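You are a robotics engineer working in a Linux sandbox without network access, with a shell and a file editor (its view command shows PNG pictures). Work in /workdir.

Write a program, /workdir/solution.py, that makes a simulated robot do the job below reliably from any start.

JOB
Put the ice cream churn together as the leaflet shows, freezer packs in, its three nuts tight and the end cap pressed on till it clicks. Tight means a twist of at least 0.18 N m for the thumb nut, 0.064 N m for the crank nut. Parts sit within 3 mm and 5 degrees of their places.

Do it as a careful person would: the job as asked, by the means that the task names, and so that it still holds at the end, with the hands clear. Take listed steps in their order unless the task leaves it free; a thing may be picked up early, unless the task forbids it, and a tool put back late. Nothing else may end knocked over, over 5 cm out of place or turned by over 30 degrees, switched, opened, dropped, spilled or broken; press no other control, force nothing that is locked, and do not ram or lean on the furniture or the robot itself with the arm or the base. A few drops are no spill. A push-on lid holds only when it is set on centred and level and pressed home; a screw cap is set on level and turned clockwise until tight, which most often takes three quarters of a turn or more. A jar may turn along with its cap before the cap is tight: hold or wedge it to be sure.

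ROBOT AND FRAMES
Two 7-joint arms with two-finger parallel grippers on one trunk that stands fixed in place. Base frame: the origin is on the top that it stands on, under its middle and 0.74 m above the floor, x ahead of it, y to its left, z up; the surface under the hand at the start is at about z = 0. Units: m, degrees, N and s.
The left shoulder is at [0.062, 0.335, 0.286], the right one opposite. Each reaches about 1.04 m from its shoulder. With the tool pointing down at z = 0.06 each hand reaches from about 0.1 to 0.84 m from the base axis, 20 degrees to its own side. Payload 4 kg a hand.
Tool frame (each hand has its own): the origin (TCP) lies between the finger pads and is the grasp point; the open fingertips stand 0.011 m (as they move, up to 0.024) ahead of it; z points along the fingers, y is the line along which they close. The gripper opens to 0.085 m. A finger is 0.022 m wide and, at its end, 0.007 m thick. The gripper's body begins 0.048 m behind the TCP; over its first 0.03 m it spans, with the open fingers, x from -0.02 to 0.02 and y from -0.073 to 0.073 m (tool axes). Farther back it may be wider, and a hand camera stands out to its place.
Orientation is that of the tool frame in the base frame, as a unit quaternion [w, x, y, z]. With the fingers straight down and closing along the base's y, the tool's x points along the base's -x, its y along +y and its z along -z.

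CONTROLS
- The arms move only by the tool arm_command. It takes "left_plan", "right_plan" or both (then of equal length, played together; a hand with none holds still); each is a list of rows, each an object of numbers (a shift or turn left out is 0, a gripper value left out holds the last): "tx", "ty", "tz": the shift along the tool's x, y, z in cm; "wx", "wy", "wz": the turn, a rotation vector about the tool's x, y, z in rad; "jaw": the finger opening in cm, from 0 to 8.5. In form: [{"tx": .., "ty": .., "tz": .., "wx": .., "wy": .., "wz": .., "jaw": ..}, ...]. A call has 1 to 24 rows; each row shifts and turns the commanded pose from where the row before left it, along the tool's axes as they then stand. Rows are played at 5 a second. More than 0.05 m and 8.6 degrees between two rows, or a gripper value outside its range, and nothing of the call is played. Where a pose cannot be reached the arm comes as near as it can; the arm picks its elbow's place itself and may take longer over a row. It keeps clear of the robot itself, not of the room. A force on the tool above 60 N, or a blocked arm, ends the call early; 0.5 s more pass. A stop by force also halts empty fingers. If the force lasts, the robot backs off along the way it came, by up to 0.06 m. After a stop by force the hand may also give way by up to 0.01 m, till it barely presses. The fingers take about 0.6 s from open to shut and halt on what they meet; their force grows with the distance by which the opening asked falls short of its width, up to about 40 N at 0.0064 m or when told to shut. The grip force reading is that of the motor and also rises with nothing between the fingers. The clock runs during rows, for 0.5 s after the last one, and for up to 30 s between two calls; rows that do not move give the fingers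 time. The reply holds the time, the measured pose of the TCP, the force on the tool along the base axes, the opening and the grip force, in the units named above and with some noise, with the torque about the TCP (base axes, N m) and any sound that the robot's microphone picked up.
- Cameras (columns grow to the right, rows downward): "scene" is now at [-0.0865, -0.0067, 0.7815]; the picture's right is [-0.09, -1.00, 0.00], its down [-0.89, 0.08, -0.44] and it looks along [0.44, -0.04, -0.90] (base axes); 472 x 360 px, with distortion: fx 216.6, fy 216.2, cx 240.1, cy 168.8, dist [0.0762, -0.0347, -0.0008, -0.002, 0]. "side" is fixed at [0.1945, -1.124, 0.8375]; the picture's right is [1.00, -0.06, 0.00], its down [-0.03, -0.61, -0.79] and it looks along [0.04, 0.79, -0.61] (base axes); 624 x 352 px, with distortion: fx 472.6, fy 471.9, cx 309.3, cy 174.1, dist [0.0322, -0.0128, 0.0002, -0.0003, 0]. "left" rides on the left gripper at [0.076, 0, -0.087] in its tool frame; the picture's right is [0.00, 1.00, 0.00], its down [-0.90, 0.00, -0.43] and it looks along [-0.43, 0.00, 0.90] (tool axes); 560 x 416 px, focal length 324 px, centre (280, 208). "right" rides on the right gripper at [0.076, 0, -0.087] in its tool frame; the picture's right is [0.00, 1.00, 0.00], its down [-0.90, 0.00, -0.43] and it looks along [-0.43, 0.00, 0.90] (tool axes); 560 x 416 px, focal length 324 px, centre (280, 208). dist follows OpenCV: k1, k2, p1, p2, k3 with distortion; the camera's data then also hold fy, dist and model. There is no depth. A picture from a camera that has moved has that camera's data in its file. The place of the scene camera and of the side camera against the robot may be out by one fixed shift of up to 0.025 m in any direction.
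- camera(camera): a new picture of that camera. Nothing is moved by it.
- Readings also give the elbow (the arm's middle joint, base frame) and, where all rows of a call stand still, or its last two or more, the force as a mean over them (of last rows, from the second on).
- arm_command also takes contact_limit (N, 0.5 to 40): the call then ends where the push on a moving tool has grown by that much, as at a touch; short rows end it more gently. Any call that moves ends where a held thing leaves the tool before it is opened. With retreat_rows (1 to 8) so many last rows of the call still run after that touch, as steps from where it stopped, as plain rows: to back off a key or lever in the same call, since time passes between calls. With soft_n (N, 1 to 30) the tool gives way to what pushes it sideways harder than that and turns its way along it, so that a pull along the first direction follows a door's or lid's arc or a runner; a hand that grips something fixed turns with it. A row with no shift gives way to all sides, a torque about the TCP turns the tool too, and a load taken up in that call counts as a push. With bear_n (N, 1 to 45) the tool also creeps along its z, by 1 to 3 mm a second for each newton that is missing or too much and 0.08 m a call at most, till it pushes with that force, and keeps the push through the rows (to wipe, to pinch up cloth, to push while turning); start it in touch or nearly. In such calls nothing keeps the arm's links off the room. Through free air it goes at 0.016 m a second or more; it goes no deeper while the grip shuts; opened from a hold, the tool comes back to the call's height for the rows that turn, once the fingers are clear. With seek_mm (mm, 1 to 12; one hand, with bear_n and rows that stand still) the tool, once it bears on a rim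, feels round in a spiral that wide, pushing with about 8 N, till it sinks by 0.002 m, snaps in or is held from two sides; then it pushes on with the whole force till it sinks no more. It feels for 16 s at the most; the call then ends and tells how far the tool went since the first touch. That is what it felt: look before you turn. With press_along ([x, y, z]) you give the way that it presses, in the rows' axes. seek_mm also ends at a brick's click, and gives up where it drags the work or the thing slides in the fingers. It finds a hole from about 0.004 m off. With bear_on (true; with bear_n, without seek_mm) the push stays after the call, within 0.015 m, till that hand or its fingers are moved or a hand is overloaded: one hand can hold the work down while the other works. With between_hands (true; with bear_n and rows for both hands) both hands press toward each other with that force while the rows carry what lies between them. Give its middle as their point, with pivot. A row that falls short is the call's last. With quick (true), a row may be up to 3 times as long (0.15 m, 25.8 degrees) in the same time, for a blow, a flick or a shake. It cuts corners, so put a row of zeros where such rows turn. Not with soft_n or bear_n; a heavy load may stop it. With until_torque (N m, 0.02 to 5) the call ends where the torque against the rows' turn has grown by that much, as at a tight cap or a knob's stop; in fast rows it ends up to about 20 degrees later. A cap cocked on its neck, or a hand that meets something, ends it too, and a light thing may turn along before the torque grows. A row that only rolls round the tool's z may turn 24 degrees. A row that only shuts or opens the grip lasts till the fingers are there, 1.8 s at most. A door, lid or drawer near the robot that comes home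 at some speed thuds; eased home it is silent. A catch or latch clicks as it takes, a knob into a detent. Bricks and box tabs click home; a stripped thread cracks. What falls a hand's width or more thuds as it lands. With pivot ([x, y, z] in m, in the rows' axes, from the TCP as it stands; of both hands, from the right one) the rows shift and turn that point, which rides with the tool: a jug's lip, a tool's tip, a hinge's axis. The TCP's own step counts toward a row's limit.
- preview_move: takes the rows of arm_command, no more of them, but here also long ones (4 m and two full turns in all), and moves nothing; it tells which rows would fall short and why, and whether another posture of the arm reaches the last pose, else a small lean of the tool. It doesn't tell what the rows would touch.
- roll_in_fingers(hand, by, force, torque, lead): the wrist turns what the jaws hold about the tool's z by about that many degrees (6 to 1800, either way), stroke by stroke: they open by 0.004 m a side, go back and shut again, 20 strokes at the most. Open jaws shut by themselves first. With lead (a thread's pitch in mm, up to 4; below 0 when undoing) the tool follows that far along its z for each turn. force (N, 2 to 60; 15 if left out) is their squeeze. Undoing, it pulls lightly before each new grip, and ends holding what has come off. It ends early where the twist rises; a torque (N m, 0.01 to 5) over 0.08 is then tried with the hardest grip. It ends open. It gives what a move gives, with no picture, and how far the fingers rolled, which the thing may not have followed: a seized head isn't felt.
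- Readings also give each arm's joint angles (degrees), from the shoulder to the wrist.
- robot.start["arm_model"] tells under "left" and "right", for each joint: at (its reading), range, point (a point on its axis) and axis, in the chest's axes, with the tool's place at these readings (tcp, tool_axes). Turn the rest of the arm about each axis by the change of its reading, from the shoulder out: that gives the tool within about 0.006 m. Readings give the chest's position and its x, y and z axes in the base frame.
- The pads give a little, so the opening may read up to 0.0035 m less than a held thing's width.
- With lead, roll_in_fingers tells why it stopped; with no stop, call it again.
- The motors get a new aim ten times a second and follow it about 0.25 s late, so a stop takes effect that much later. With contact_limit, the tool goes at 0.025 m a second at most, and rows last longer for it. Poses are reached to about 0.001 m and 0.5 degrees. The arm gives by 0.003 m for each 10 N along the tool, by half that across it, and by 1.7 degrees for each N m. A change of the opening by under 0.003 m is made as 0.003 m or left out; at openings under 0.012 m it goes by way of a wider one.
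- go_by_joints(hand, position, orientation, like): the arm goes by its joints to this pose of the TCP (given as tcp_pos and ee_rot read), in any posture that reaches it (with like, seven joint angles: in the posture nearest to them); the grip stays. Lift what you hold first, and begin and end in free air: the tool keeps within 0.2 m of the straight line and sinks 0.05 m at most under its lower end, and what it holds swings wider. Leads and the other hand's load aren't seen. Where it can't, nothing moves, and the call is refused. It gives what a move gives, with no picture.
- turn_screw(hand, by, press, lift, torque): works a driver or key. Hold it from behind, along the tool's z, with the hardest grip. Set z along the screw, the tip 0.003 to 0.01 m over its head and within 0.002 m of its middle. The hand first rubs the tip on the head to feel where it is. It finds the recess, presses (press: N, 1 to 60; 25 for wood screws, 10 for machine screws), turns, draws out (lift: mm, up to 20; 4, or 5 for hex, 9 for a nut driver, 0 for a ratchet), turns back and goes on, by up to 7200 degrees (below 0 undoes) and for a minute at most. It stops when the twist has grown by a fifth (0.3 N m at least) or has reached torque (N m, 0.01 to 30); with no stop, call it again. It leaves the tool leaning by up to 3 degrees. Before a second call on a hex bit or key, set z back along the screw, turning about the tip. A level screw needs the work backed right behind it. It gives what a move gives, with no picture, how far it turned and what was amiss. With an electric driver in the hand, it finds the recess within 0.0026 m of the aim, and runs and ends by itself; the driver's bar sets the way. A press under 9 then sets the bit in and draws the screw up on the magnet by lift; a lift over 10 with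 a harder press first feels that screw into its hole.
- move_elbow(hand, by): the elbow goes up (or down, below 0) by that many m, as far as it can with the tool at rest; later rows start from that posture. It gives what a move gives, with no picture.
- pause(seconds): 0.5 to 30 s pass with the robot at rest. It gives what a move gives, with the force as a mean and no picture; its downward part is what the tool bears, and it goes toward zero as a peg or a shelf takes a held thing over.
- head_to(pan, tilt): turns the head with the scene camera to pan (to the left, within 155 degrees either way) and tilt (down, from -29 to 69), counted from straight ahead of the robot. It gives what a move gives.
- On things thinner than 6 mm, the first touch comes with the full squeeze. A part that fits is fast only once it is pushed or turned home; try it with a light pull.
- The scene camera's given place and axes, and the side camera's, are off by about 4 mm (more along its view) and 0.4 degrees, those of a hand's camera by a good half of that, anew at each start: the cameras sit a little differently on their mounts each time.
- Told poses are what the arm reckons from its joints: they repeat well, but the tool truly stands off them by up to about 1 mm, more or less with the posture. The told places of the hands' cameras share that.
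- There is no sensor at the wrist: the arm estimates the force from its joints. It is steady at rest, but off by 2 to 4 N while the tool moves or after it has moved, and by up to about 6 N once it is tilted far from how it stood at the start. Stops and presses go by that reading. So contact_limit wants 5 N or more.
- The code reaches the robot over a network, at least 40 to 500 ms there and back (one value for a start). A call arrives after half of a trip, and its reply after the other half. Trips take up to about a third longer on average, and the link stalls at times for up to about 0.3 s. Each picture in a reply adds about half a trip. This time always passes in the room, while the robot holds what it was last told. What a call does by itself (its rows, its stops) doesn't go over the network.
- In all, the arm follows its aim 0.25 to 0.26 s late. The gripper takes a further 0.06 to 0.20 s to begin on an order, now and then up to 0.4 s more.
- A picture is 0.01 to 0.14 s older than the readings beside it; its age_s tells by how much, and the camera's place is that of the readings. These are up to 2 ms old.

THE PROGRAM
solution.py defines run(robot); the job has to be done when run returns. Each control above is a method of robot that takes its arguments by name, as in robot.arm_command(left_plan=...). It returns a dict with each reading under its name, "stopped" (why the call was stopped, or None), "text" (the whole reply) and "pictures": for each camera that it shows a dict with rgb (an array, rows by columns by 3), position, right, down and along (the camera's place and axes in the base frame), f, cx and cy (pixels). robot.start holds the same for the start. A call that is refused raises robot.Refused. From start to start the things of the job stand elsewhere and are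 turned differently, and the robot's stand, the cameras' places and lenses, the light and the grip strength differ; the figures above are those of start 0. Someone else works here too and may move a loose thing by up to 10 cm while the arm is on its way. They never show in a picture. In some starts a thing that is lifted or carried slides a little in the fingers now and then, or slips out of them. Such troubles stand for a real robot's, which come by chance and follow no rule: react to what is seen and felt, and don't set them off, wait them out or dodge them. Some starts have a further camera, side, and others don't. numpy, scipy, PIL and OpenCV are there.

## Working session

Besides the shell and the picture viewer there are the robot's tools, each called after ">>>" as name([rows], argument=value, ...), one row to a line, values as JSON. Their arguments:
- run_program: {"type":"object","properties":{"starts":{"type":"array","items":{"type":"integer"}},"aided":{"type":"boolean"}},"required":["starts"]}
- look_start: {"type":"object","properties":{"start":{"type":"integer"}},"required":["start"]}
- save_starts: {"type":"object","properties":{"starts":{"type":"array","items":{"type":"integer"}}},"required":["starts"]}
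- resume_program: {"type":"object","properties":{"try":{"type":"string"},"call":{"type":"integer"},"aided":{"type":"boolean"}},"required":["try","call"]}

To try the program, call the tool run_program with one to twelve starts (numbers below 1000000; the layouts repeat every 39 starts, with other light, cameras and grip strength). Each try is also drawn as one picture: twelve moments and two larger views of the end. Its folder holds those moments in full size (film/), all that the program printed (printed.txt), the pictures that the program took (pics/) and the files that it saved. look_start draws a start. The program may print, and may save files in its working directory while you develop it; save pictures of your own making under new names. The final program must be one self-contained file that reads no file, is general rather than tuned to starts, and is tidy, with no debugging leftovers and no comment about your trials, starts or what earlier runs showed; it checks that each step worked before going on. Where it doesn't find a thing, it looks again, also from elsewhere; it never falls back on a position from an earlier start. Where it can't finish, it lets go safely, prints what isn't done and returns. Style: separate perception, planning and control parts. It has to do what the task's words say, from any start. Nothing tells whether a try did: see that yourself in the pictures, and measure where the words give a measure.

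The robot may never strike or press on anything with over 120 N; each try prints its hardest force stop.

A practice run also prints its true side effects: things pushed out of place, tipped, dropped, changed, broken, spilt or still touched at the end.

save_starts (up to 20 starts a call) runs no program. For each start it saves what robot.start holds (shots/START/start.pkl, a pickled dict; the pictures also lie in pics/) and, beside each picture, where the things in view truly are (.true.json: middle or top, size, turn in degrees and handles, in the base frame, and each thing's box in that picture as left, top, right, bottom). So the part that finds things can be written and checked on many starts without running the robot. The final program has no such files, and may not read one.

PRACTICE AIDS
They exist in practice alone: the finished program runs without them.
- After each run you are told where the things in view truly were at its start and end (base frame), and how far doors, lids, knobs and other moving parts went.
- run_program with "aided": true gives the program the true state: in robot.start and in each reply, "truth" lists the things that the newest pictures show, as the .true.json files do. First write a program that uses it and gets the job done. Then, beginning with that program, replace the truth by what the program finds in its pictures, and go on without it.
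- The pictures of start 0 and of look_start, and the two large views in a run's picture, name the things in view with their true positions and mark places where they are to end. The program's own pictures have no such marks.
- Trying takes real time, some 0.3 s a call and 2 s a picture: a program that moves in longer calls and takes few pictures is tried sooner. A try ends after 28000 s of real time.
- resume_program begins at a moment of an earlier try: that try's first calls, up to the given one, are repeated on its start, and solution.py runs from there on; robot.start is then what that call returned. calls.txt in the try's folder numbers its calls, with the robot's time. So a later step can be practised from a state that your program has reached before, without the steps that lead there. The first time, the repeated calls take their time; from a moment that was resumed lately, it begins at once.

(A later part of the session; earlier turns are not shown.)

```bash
        for angle, axis in itertools.product((25, -25, 15, -15), "xy"):
            pivot = make_pose(start[:3, :3], thing.middle)
            pose = pivot @ turn(axis, angle) @ inverse(pivot) @ raised(start, 0.03)
            path = [arm.kinematics.solve(blend(start, pose, share)) for share in (0.3, 0.6, 1)]
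            if all(joints is not None for joints in path) and space.passable(
                    arm.kinematics, path, arm.opening, None, 0.012):
                arm.glide(pose)
                view = self.look(arm)
                arm.glide(start)
                return [view]
        return []

    def inspect(self, arm, thing):
        """Measure a thing from close by; one that is not there counts as lost."""
        views, before = [self.look(arm)], thing.pose
        seen = self.scene.update(thing, views)
        plain = tilt_of(thing.pose) < 1 and self.scene.is_level(
            thing.middle, np.hypot(*thing.kind.shape.high[:2]) + 0.004)
        if not seen or not (plain or gap(before, thing.pose) < 1.5 * MM):
            seen = self.scene.update(thing, views + self.side_view(arm, thing))
        if not seen:
            self.scene.things.remove(thing)
            self.scene.ghosts.append(thing)
            arm.lost = thing
            raise Trouble(f"the {thing.kind.name} is not where it was")

    def approach(self, things, seat):
        """Bring a hand over one of some things and check it from there; returns the transfer."""
        for attempt in range(5):
            transfer = self.planner.transfer(things, seat)
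            if transfer is None:
                raise Trouble(f"the {seat.kind.name} cannot be gripped where it lies")
            pick, arm, things = transfer.pick, transfer.pick.arm, [transfer.thing]
            step = step_of(inverse(arm.pose) @ pick.standoff)
            if attempt and np.linalg.norm(step[:3]) < 0.02 and np.linalg.norm(step[3:]) < 0.6:
                return transfer
            self.park(self.other(arm))
            if abs(arm.opening - pick.opening) > 0.02:
                arm.set_jaw(pick.opening)
            with self.on_trial(arm, pick.tool):
                self.travel(arm, pick.standoff)
            self.inspect(arm, transfer.thing)
        raise Trouble(f"the {seat.kind.name} is hard to make out")

    @contextmanager
    def on_trial(self, arm, tool):
        """A pose of the tool that leads to trouble is avoided afterwards."""
        try:
            yield
        except Trouble:
            if not arm.lost:
                self.planner.avoid(arm, tool)
            raise

    def close_on(self, pick):
        """Move in from the standoff and shut the fingers; backs out if the part is not met."""
        arm = pick.arm
        arm.glide(pick.standoff, jaw=pick.opening)
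        if not arm.feel(pick.tool @ shift(z=-0.015)):
            arm.feel(pick.tool, 0.003)
        if gap(arm.pose, pick.tool) < 2.5 * MM:
            arm.set_jaw(0)
            if abs(arm.opening / MM + 0.4 - pick.hold.width) < 2.5:
                return
            arm.set_jaw(pick.opening)
        arm.glide(pick.standoff)
        raise Trouble(f"the {arm.side} hand missed its grip")

    def grip(self, thing, pick):
        arm = pick.arm
        with self.on_trial(arm, pick.tool):
            self.close_on(pick)
        in_hand = inverse(arm.pose) @ pick.part
        off_centre = apply(in_hand, np.array(pick.hold.point) * MM)[1]
        arm.load = Load(thing, pick.hold, shift(y=-off_centre) @ in_hand)
        self.scene.things.remove(thing)

    def check_load(self, arm, view):
        """Measure how a part sits in the hand."""
        load = arm.load
        near = [thing.body for thing in self.scene.things if gap(thing.pose, view.tool) < 0.3]
        fit = fit_in_hand(load.thing.kind, load.hold, view.tool @ load.in_hand, view, near)
        load.in_hand = inverse(view.tool) @ fit.pose
        return fit

    def let_go(self, arm, pose):
        """Open the fingers on a part that is then at a pose."""
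        load, arm.load = arm.load, None
        load.thing.pose = pose
        self.scene.things.append(load.thing)
        arm.set_jaw((load.hold.width + 7) * MM)

    def put_down(self, arm, goal):
        """Set the part in a hand down on the table."""
        with self.on_trial(arm, goal @ inverse(arm.load.in_hand)):
            self.travel(arm, raised(goal, 0.04) @ inverse(arm.load.in_hand))
        self.check_load(arm, self.look(arm))
        tool = goal @ inverse(arm.load.in_hand)
        if not arm.feel(raised(tool, 0.008)):
            arm.feel(raised(tool, -4 * MM), 0.002)
        if arm.pose[2, 3] - tool[2, 3] > 5 * MM:
            self.planner.avoid(arm, tool)
            raise Trouble("something is in the way on the table")
        self.let_go(arm, goal)
        arm.glide(raised(arm.pose, 0.05))

    def fetch(self, things, seat):
        """Take one of some things so that it can go to a seat; returns the arm and the goal."""
        for _ in range(5):
            transfer = self.approach(things, seat)
            self.grip(transfer.thing, transfer.pick)
            if transfer.goals.final:
                return transfer.pick.arm, transfer.goal
            self.put_down(transfer.pick.arm, transfer.goal)
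            things = [transfer.thing]
        raise Trouble(f"the {seat.kind.name} could not be stood up")

    def recover(self):
        """After trouble: put down what is held, and look for what was lost."""
        for arm in self.arms:
            if arm.load:
                goal = self.planner.spot_for_load(arm)
                if goal is None:
                    raise Trouble(f"there is no room for the {arm.load.thing.kind.name}")
                self.put_down(arm, goal)
            if arm.lost:
                lost, arm.lost = arm.lost, None
                if arm.pose[2, 3] < 0.25:
                    arm.feel(raised(arm.pose, 0.08))
                arm.set_jaw(0.07)
                self.search(lost.kind, arm, lost.middle * [1, 1, 0])
E
cat > src/80_job.py <<'E'


# ======================================================================================
# The job
# ======================================================================================

# The leaflet's steps in their order.
SEATS = (Seat(CAN, TUB, shift(z=FLOOR), 9, 140),
         Seat(SHAFT, CAN, shift(z=5), 13, 135, SQUARE),
         *(Seat(PADDLE, SHAFT, shift(z=z), 180 - z, 205 - z, SQUARE, drop=93 - z, aside=35)
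           for z in (18, 46, 74)),
         Seat(LID, CAN, shift(z=112), 67, 95, aside=55),
         *(Seat(PACK, TUB, sleeve @ shift(z=FLOOR), 23, 160, ACROSS) for sleeve in SLEEVES),
         Seat(BRIDGE, TUB, shift(z=149.5), 47, 80, ALONG),
         *(Seat(THUMB_NUT, TUB, stud @ shift(z=157.3), 10.7, 50, twist=0.25) for stud in STUDS),
         Seat(BUSHING, BRIDGE, shift(z=-0.3), 48, 75, aside=20),
         Seat(CRANK, SHAFT, shift(z=150), 30, 60, SQUARE, aside=20),
         Seat(GRIP, CRANK, CRANK_PIN @ shift(z=7.7), 56, 80, aside=20),
         Seat(CRANK_NUT, CRANK, shift(z=16), 14, 65, twist=0.1),
         Seat(CAP, CRANK, CRANK_PIN @ shift(z=54), 10, 45))

# How far the parts that carry others can stand off their seats: slide, lift, lean and spin.
PLAY = {CAN: (1.5 * MM, 0.01 * MM, 0.01, 0.01), SHAFT: (1.5 * MM, 0.01 * MM, 0.01, 5),
        BRIDGE: (1.5 * MM, 0.01 * MM, 0.01, 2), CRANK: (1.2 * MM, 0.3 * MM, 1, 5)}


class Job(Worker):
    """The assembly of the churn."""

    def __init__(self, robot):
        super().__init__(robot)
        self.churn = []

    def built(self, kind):
        return next(thing for thing in self.churn if thing.kind is kind)

    def loose(self, kind):
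        return [thing for thing in self.scene.all_of(kind) if thing not in self.churn]

    def prepared(self, seat):
        """A seat bound to its carrier, with the arms and the turns that can serve it."""
        seat = replace(seat, parent=self.built(seat.carrier))
        if seat.kind is CRANK:
            holds = {yaw: cheapest(self.planner.steadying(arm, seat.pose @ turn("z", yaw))
                                   for arm in self.arms) for yaw in seat.yaws}
            best = cheapest(holds.values())
            seat.yaws = tuple(yaw for yaw, hold in holds.items()
                              if not best or (hold and hold.cost < best.cost + 3))
        if seat.kind is CRANK_NUT:
            holds = [self.planner.steadying(arm, seat.parent.pose) for arm in self.arms]
            best = cheapest(holds)
            seat.arms = tuple(arm for arm, hold in zip(self.arms, holds)
                              if hold and hold.cost < best.cost + 4)
        seat.arms = self.planner.finishers(seat)
        if not seat.arms:
            raise Trouble(f"the place of the {seat.kind.name} is out of reach")
        return seat

    def move_with(self, thing, pose):
        """Give a part of the churn a new pose; all that rides on it moves along."""
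        motion = pose @ inverse(thing.pose)
        riders = [part for part, seat in zip(self.churn[1:], SEATS)
                  if thing.kind is TUB or seat.carrier is thing.kind is CRANK]
        for part in [thing, *riders]:
            part.pose = motion @ part.pose

    def refit(self, thing, view, held, spread, pose=None):
        blockers = [other.body for other in self.churn if other is not thing] + held
        return fit_shape(thing.kind.shape, thing.pose if pose is None else pose, [view], spread,
                         blockers)

    def track(self, arm, view):
        """Measure the tub and the parts that carry others; returns whether the tub was seen."""
        other = self.other(arm)
        held = [(gripper_shape(round(2 * other.opening / MM)), other.pose)]
        if arm.load:
            held.append((arm.load.thing.kind.shape, view.tool @ arm.load.in_hand))
        tub = self.churn[0]
        fit = self.refit(tub, view, held, freedom(3 * MM, 0.01 * MM, 0.01, 2))
        if fit.support < 0.55:
            return False
        self.move_with(tub, fit.pose)
        for thing in self.churn:
            if thing.kind in PLAY:
                fit = self.refit(thing, view, held, freedom(*PLAY[thing.kind]))
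                if thing.kind is CRANK and fit.support < 0.6:
                    fit = max((self.refit(thing, view, held, freedom(*PLAY[CRANK]),
                                          thing.pose @ turn("z", yaw)) for yaw in range(0, 360, 12)),
                              key=lambda fit: fit.support * (fit.count > 60))
                if fit.support > 0.55 and fit.count > 25:
                    self.move_with(thing, fit.pose)
        return True

    def find_tub_again(self, arm):
        """The tub has been moved: look for it from above."""
        tub = self.churn[0]
        views = self.overlook(arm, tub.pose[:3, 3])
        known, self.scene.things = self.scene.things, [
            thing for thing in self.scene.things if thing not in self.churn]
        found = self.scene.find(TUB, views, tub.middle, 0.25)
        self.scene.things = known
        if found and found.score > Scene.SURE:
            flip = 180 * (found.pose[:3, 0] @ tub.pose[:3, 0] < 0)
            self.move_with(tub, found.pose @ turn("z", flip))

    def hover(self, arm, seat, goal):
        """Bring the part in a hand over its seat, and measure both from there."""
        tool = raised(seat.nearest(goal), seat.goals.rise) @ inverse(arm.load.in_hand)
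        spot = shift(*-seat.aside * MM * unit(tool[:3, 0] * [1, 1, 0])) @ tool
        if arm.kinematics.solve(spot) is None or self.planner.route(arm, spot) is None:
            spot = tool
        with self.on_trial(arm, raised(tool, -seat.goals.rise)):
            self.travel(arm, spot)
        view = self.look(arm)
        self.check_load(arm, view)
        return self.track(arm, view)

    @staticmethod
    def over_seat(arm, seat, height):
        """The pose of the tool that holds its part at a height over the place of release."""
        return raised(seat.nearest(arm.part), height) @ inverse(arm.load.in_hand)

    @staticmethod
    def shortfall(arm, seat):
        return arm.part[2, 3] - seat.nearest(arm.part)[2, 3]

    def lower(self, arm, seat):
        """Lower the part in a hand till it touches; returns whether it got to where it should."""
        entry = (seat.entry - seat.drop) * MM
        stages = [(entry + 0.012, 0.005), (entry + 0.003, 0.003), (min(entry, 0.012) - 0.004, 0.004),
                  (0 if seat.drop else -0.007, 0.002)]
        touched = any(arm.feel(self.over_seat(arm, seat, height), pace) for height, pace in stages
                      if height < self.shortfall(arm, seat))
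        left = 8.8 if seat.twist or seat.kind is CAP else 2.5
        return (touched or seat.drop) and self.shortfall(arm, seat) < left * MM

    def insert(self, arm, seat, goal):
        """Bring the part in a hand into its seat; one that catches is measured anew and felt in."""
        for seek in (0, 3, 6):
            if not self.hover(arm, seat, goal):
                self.find_tub_again(arm)
                continue
            goal = seat.nearest(arm.part)
            arm.glide(self.over_seat(arm, seat, seat.goals.rise))
            if self.lower(arm, seat):
                return
            if seek and self.shortfall(arm, seat) > 0:
                before = arm.pose
                arm.press(9, seek_mm=seek)
                if before[2, 3] - arm.pose[2, 3] > 1.5 * MM and self.lower(arm, seat):
                    return
            arm.feel(raised(arm.pose, seat.goals.rise - self.shortfall(arm, seat)))
        raise Trouble(f"the {seat.kind.name} does not go into its place")

    def nut_height(self, arm, seat, nut):
        """Measure how far a nut between the open fingers stands above its seat."""
        view = self.look(arm)
        height = nut.pose[2, 3] - seat.pose[2, 3]
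        self.track(arm, view)
        spread = freedom(0.3 * MM, 1.5 * MM, 0.01, 0.01)
        nut.pose = self.refit(nut, view, [], spread, raised(seat.pose, height)).pose
        return nut.pose[2, 3] - seat.pose[2, 3]

    def screw(self, arm, seat):
        """Turn the nut that a hand has set on its thread down till it is tight."""
        load, arm.load = arm.load, None
        nut = load.thing
        nut.pose = raised(seat.pose, self.height_of(arm.pose @ load.in_hand, seat))
        self.scene.things.append(nut)
        grasp = grasp_pose(load.hold, 0, 0)[2, 3]
        confirmed = False
        for _ in range(12):
            tight = arm.roll(90 if confirmed else 540, force=15, torque=seat.twist)
            nut.pose = raised(nut.pose, 0 if tight else -1.5 * MM)
            height = self.nut_height(arm, seat, nut)
            if tight and height < 2 * MM and confirmed:
                return
            confirmed = tight
            upright = levelled(arm.pose @ OVER) @ OVER
            arm.glide(make_pose(upright[:3, :3], seat.pose[:3, 3] + (max(height, 0) + grasp) * UP))
        raise Trouble(f"the {seat.kind.name} does not get tight")

    @staticmethod
    def height_of(pose, seat):
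        return pose[2, 3] - seat.pose[2, 3]

    def screw_crank_nut(self, arm, seat):
        """The crank would turn along with its nut, so the other hand holds it by the grip."""
        hold = self.planner.steadying(arm, seat.parent.pose)
        if hold is None:
            raise Trouble("the crank cannot be held")
        holder = hold.arm
        with self.on_trial(holder, hold.tool):
            holder.set_jaw(hold.opening)
            self.travel(holder, hold.standoff)
            self.close_on(hold)
        holder.set_jaw(holder.opening + 3.2 * MM)
        try:
            self.screw(arm, seat)
        finally:
            holder.set_jaw(hold.opening)
            holder.glide(hold.standoff)

    def snap_on(self, arm, seat):
        """Press the cap in a hand, harder each time, till it clicks."""
        if not any(arm.press(force) for force in (20, 32, 45)):
            raise Trouble(f"the {seat.kind.name} does not click")

    def install(self, seat):
        """Fetch a part, fit it, fasten it and draw the hand back."""
        if not self.loose(seat.kind):
            self.search(seat.kind)
        arm, goal = self.fetch(self.loose(seat.kind), seat)
        thing = arm.load.thing
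        self.insert(arm, seat, goal)
        place = raised(seat.nearest(arm.part), -seat.drop * MM) if seat.kind.turns else seat.pose
        if seat.twist:
            (self.screw_crank_nut if seat.kind is CRANK_NUT else self.screw)(arm, seat)
        else:
            if seat.kind is CAP:
                self.snap_on(arm, seat)
            elif seat.kind is LID:
                arm.press(20)
            self.check_load(arm, self.look(arm))
            self.let_go(arm, place)
        arm.glide(raised(arm.pose, 0.05))
        self.churn.append(thing)
        self.confirm(arm, thing)

    def confirm(self, arm, thing):
        view = self.look(arm)
        self.track(arm, view)
        return self.refit(thing, view, [], freedom(1.5 * MM, 1.5 * MM, 2, 2 if thing.kind.turns else 0.01))

    def persist(self, action, attempts):
        """Try an action, and after trouble put things in order and try again."""
        for attempt in range(attempts):
            try:
                self.recover()
                return action()
            except Trouble:
                if attempt == attempts - 1:
                    raise

    def begin(self):
        self.take_stock()
        if not self.scene.all_of(TUB):
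            raise Trouble("the tub is nowhere to be seen")
        self.churn = self.scene.all_of(TUB)

    def assemble(self):
        if not self.churn:
            self.persist(self.begin, 2)
        for seat in SEATS[len(self.churn) - 1:]:
            self.persist(lambda: self.install(self.prepared(seat)), 8)

    def withdraw(self):
        """Put down what is held and take both hands away."""
        for arm in self.arms:
            arm.lost = None
        for arm in self.arms:
            self.persist(lambda: self.park(arm), 3)


def run(robot):
    job = Job(robot)
    try:
        job.assemble()
    except Trouble as trouble:
        undone = [seat.kind.name for seat in SEATS[max(len(job.churn) - 1, 0):]]
        print(f"Stopped, because {trouble}. Not fitted: {', '.join(undone)}.")
    try:
        job.withdraw()
    except Trouble as trouble:
        print(f"The hands are not clear, because {trouble}.")
E
sed -i 's/^from dataclasses import dataclass/from contextlib import contextmanager\nfrom dataclasses import dataclass, replace/' src/00_head.py
sed -i 's/H=\[POLE\]/H=list(MAST)/' dev/f1.py
```

```text
(no output)
```

```bash
cd /workdir; ls; wc -l src/*.py dev/*.py; cat build.sh
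```

```text
build.sh
dev
pics
runs
shots
solution.py
src
start0
tmp
    18 src/00_head.py
   215 src/10_geometry.py
    58 src/20_shapes.py
   199 src/25_parts.py
   189 src/30_fit.py
    43 src/35_mount.py
   205 src/40_find.py
   214 src/45_scene.py
    69 src/50_kinematics.py
   165 src/55_space.py
   385 src/60_grasp.py
   136 src/70_arm.py
   242 src/75_worker.py
   275 src/80_job.py
    39 dev/ba.py
    50 dev/base0.py
    20 dev/c1.py
    40 dev/c2.py
    18 dev/c3.py
    12 dev/c4.py
     8 dev/d1.py
    15 dev/data.py
    16 dev/e1.py
    32 dev/e2.py
    28 dev/e3.py
    35 dev/e4.py
    30 dev/e5.py
    31 dev/f1.py
    14 dev/f2.py
    12 dev/g1.py
    12 dev/g2.py
    39 dev/kin0.py
    61 dev/lib.py
    20 dev/m1.py
    65 dev/m2.py
    26 dev/m3.py
    24 dev/m4.py
    34 dev/m5.py
    19 dev/m6.py
    18 dev/mont.py
    34 dev/p1.py
    39 dev/padfit.py
    44 dev/pfit.py
    21 dev/s1.py
     3 dev/skip.py
     8 dev/t1.py
     7 dev/t2.py
    19 dev/t3.py
    13 dev/top.py
    52 dev/trace.py
    24 dev/util1.py
    24 dev/why.py
  3419 total
#!/bin/bash
cd /workdir; cat src/*.py "$@" > solution.py
```

```bash
cd /workdir; cat src/00_head.py src/1*.py src/20_shapes.py
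```

```text
"""Assemble the ice cream churn of the leaflet with two arms and their hand cameras.

The file has five parts: geometry and shapes, perception (pictures to poses), planning (poses
to grasps, views and paths), control (moves of the arms) and the job itself.
Lengths are in metres and angles in degrees, except in part drawings, which are in millimetres.
"""
import itertools
from contextlib import contextmanager
from dataclasses import dataclass, replace
from functools import lru_cache

import cv2
import numpy as np
from scipy.spatial import ConvexHull, cKDTree
from scipy.spatial.transform import Rotation

MM = 0.001
UP = np.array([0.0, 0.0, 1.0])


# ======================================================================================
# Geometry: poses are 4 x 4 matrices
# ======================================================================================

def shift(x=0.0, y=0.0, z=0.0):
    pose = np.eye(4)
    pose[:3, 3] = x, y, z
    return pose


def turn(axis, degrees):
    """Rotation about the axis 'x', 'y' or 'z'."""
    i, j = {"x": (1, 2), "y": (2, 0), "z": (0, 1)}[axis]
    c, s = np.cos(np.radians(degrees)), np.sin(np.radians(degrees))
    pose = np.eye(4)
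    pose[[i, i, j, j], [i, j, i, j]] = c, -s, s, c
    return pose


def make_pose(rotation, position):
    pose = np.eye(4)
    pose[:3, :3], pose[:3, 3] = rotation, position
    return pose


def nudge(step):
    """Pose of a shift and a rotation vector (rad), given as six numbers."""
    return make_pose(cv2.Rodrigues(np.array(step[3:], float))[0], step[:3])


def step_of(pose):
    """The inverse of nudge."""
    return np.r_[pose[:3, 3], Rotation.from_matrix(pose[:3, :3]).as_rotvec()]


def inverse(pose):
    return make_pose(pose[:3, :3].T, -pose[:3, :3].T @ pose[:3, 3])


def apply(pose, points):
    return np.asarray(points) @ pose[:3, :3].T + pose[:3, 3]


def raised(pose, height):
    return shift(z=height) @ pose


def metres(pose):
    """A pose of a drawing, brought from millimetres to metres."""
    return make_pose(pose[:3, :3], pose[:3, 3] * MM)


def unit(vectors):
    return vectors / np.maximum(np.linalg.norm(vectors, axis=-1, keepdims=True), 1e-12)


def wrap(degrees, period=360.0):
    return (degrees + period / 2) % period - period / 2


def bearing(vector):
    return np.degrees(np.arctan2(vector[1], vector[0]))


def heading_vector(degrees):
    return turn("z", degrees)[:3, 0]


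def angle_between(a, b):
    return np.degrees(np.arccos(np.clip(unit(a) @ unit(b), -1, 1)))


def tilt_of(pose):
    return angle_between(pose[:3, 2], UP)


def gap(a, b):
    """Distance between the origins of two poses."""
    return np.linalg.norm(a[:3, 3] - b[:3, 3])


def swing(a, b):
    """The least rotation that takes direction a to direction b."""
    axis = np.cross(a, b)
    return nudge(np.r_[0, 0, 0, unit(axis) * np.arctan2(np.linalg.norm(axis), np.dot(a, b))])


def levelled(pose):
    """The pose turned about its origin so that its z points up."""
    return make_pose(swing(pose[:3, 2], UP)[:3, :3] @ pose[:3, :3], pose[:3, 3])


def yaw_of(pose):
    return bearing(levelled(pose)[:3, 0])


def blend(a, b, share):
    """The pose a share of the way from a to b."""
    rotation = step_of(inverse(a) @ b) * [0, 0, 0, share, share, share]
    return make_pose((a @ nudge(rotation))[:3, :3], a[:3, 3] + share * (b[:3, 3] - a[:3, 3]))


def thinned(points, cell):
    """One of the points from each cube of a size."""
    return points[np.unique(np.floor(points / cell), axis=0, return_index=True)[1]]


class Shape:
    """A rigid body drawn in millimetres, as sharp edges, smooth walls and opaque triangles."""

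    def __init__(self):
        self.edges, self.walls, self.triangles, self.hulls = [], [], [], []

    def _loft(self, rings, at, sharp_rings, sharp_sides):
        """Join closed polygons of equal corner count; returns their corners in metres."""
        rings = [apply(at, ring) * MM for ring in rings]
        for ring, sharp in zip(rings, sharp_rings):
            if sharp:
                self.edges += zip(ring, np.roll(ring, -1, axis=0))
        for a, b in zip(rings, rings[1:]):
            a_next, b_next = np.roll(a, -1, axis=0), np.roll(b, -1, axis=0)
            self.triangles += [*zip(a, a_next, b_next), *zip(a, b_next, b)]
            if sharp_sides and abs((a[0] - b[0]) @ at[:3, 2]) > 0.1 * MM:
                self.edges += zip(a, b)
        return rings

    def lathe(self, profile, at=np.eye(4), sides=32, smooth=()):
        """Body of revolution; the profile (radius, height) runs outward, up and inward again."""
        angles = np.linspace(0, 2 * np.pi, sides, endpoint=False)
        rings = [np.c_[r * np.cos(angles), r * np.sin(angles), np.full(sides, z)]
                 for r, z in profile]
        sharp = [r > 0 and i not in smooth for i, (r, _) in enumerate(profile)]
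        rings = self._loft(rings, at, sharp, False)
        for (r0, z0), (r1, z1), a, b in zip(profile, profile[1:], rings, rings[1:]):
            if z1 > z0:
                self.walls.append((a.mean(0), b.mean(0), r0 * MM, r1 * MM))
                self.hulls.append(np.r_[a[::2], b[::2]])
        return self

    def tube(self, outer, inner, z0, z1, at=np.eye(4)):
        """Box with the half sizes outer and a square-cornered hole with the half sizes inner."""
        corners = np.array([(1, 1), (-1, 1), (-1, -1), (1, -1)])
        levels = [(inner, z0), (outer, z0), (outer, z1), (inner, z1), (inner, z0)]
        rings = [np.c_[corners * half, np.full(4, z)] for half, z in levels]
        hollow = max(inner) > 0
        rings = self._loft(rings[:4 + hollow], at, [hollow, True, True, hollow, False], False)
        self.edges += zip(rings[1], rings[2])
        self.hulls.append(np.r_[rings[1], rings[2]])
        return self

    def box(self, half, z0, z1, at=np.eye(4)):
        return self.tube(half, (0, 0), z0, z1, at)

    def prism(self, outline, z0, z1, at=np.eye(4), smooth=False):
        """Extruded polygon that runs anticlockwise and is star-shaped about its middle."""
        outline = np.asarray(outline, float)
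        middle = np.tile(outline.mean(0), (len(outline), 1))
        levels = [(middle, z0), (outline, z0), (outline, z1), (middle, z1)]
        rings = [np.c_[ring, np.full(len(ring), z)] for ring, z in levels]
        rings = self._loft(rings, at, [False, True, True, False], not smooth)
        self.hulls.append(np.r_[rings[1], rings[2]])
        return self

    def finish(self, spacing=1.5):
        """Sample the edges and the surface; returns the shape, ready for use."""
        self.spacing = spacing * MM
        self.triangles = np.array(self.triangles).reshape(-1, 3, 3)
        sides = self.triangles[:, 1:] - self.triangles[:, :1]
        area = np.linalg.norm(np.cross(sides[:, 0], sides[:, 1]), axis=1) / 2
        self.triangles, area = self.triangles[area > 1e-10], area[area > 1e-10]
        self.edge_points, self.edge_tangents = sample_segments(self.edges, self.spacing)
        self.corners = np.unique(self.triangles.reshape(-1, 3).round(6), axis=0)
        random = np.random.default_rng(0)
        count = int(area.sum() / (2 * self.spacing) ** 2)
        chosen = self.triangles[random.choice(len(area), count, p=area / area.sum())]
        inner = np.einsum("nk,nkj->nj", random.dirichlet((1, 1, 1), count), chosen)
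        self.surface = np.r_[inner, self.edge_points[::2]]
        self.fine, self.coarse = thinned(self.surface, 2.5 * MM), thinned(self.surface, 10 * MM)
        self.centre = inner.mean(0) if count else np.zeros(3)
        self.low, self.high = self.corners.min(0), self.corners.max(0)
        self.middle = (self.low + self.high) / 2
        self.radius = np.linalg.norm(self.corners - self.middle, axis=1).max()
        return self

    def contours(self, eye):
        """Points and tangents of all lines that may show from the eye, hidden or not."""
        outlines = []
        for a, b, r0, r1 in self.walls:
            length = np.linalg.norm(b - a)
            axis = (b - a) / length
            height = (eye - a) @ axis
            out = eye - a - height * axis
            cos = (r0 + height * (r1 - r0) / length) / max(np.linalg.norm(out), 1e-9)
            if abs(cos) < 1:
                out = unit(out)
                side = np.sqrt(1 - cos * cos) * np.cross(axis, out)
                outlines += [(a + r0 * v, b + r1 * v) for v in (cos * out + side, cos * out - side)]
        points, tangents = sample_segments(outlines, self.spacing)
        return np.r_[self.edge_points, points], np.r_[self.edge_tangents, tangents]


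def sample_segments(segments, spacing):
    """Evenly spaced points along a list of segments, with their directions."""
    if not len(segments):
        return np.zeros((0, 3)), np.zeros((0, 3))
    segments = np.array(segments)
    spans = segments[:, 1] - segments[:, 0]
    lengths = np.maximum(np.linalg.norm(spans, axis=1), 1e-9)
    ends = np.cumsum(lengths)
    stations = np.arange(spacing / 2, ends[-1], spacing)
    index = np.searchsorted(ends, stations)
    back = (ends[index] - stations) / lengths[index]
    return segments[index, 1] - back[:, None] * spans[index], unit(spans[index])


def fingertip(opening):
    """How far the fingertips stand ahead of the TCP."""
    return np.sqrt(0.0571 ** 2 - (opening / 2 - 0.0056) ** 2) - 0.0328


def gripper_blocks(opening):
    """Convex pieces of a hand: (half width along x, middle in x, outline in y and z), in mm."""
    a, tip = opening / 2 / MM, fingertip(opening) / MM
    finger = [(11, 0, [(a, tip - 38), (a + 7.5, tip - 38), (a + 7.5, tip), (a, tip)]),
              (8, 0, [(a + 7, tip - 38), (a + 14, tip - 38), (a + 13, tip - 7), (a + 7, tip - 5)]),
              (20, 0, [(5, -84), (19, -84), (a + 15, tip - 46), (a + 12, tip - 36),
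                       (a + 1, tip - 40)]),
              (14, 0, [(a + 8, tip - 48), (48, -80), (66 + a / 7, -72 - a / 3),
                       (a + 31, tip - 40), (a + 14, tip - 34)])]
    mirrored = [(half, x, [(-y, z) for y, z in outline[::-1]]) for half, x, outline in finger]
    body = [(20, 0, [(-45, -90), (45, -90), (42, -72), (20, -48), (-20, -48), (-42, -72)])]
    return finger + mirrored + body


@lru_cache(maxsize=None)
def gripper_shape(half_millimetres):
    shape = Shape()
    for half, x, outline in gripper_blocks(half_millimetres * MM / 2):
        shape.prism(outline, x - half, x + half, turn("z", 90) @ turn("x", 90))
    return shape.finish(8)


def gripper_bodies(view):
    if view.tool is None:
        return []
    return [(gripper_shape(round(2 * view.opening / MM)), view.tool)]


def rod(a, b, radius, rings=2):
    """Rings of points round a thick line."""
    ring = np.array([heading_vector(angle) for angle in range(0, 360, 30)]) * radius
    ring = ring @ swing(UP, unit(b - a))[:3, :3].T
    return np.concatenate([middle + ring for middle in np.linspace(a, b, rings)])


def block(xs, ys, zs):
    return np.array(list(itertools.product(xs, ys, zs))) * MM


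def hand_hulls(opening):
    """Convex pieces of a hand with its camera and wrist, in the tool frame."""
    housings = [block((30, 100), (-25, 25), (-125, -76)), block((-62, 0), (-25, 25), (-130, -82)),
                block((0, 88), (-50, 50), (-190, -140)),
                rod(-0.078 * UP, -0.2 * UP, 0.042), rod(-0.15 * UP, -0.36 * UP, 0.052)]
    return gripper_shape(round(2 * opening / MM)).hulls + housings


MAST = [rod(np.zeros(3), 0.1 * UP, 0.055, 8), block((-110, 0, 85), (-35, 0, 35), (70, 100, 135)),
        rod(np.array([-0.02, 0, 0.1]), np.array([-0.1, 0, 0.85]), 0.05, 40)]
LINK_RADIUS = 0.053
WALL = 0.76
```

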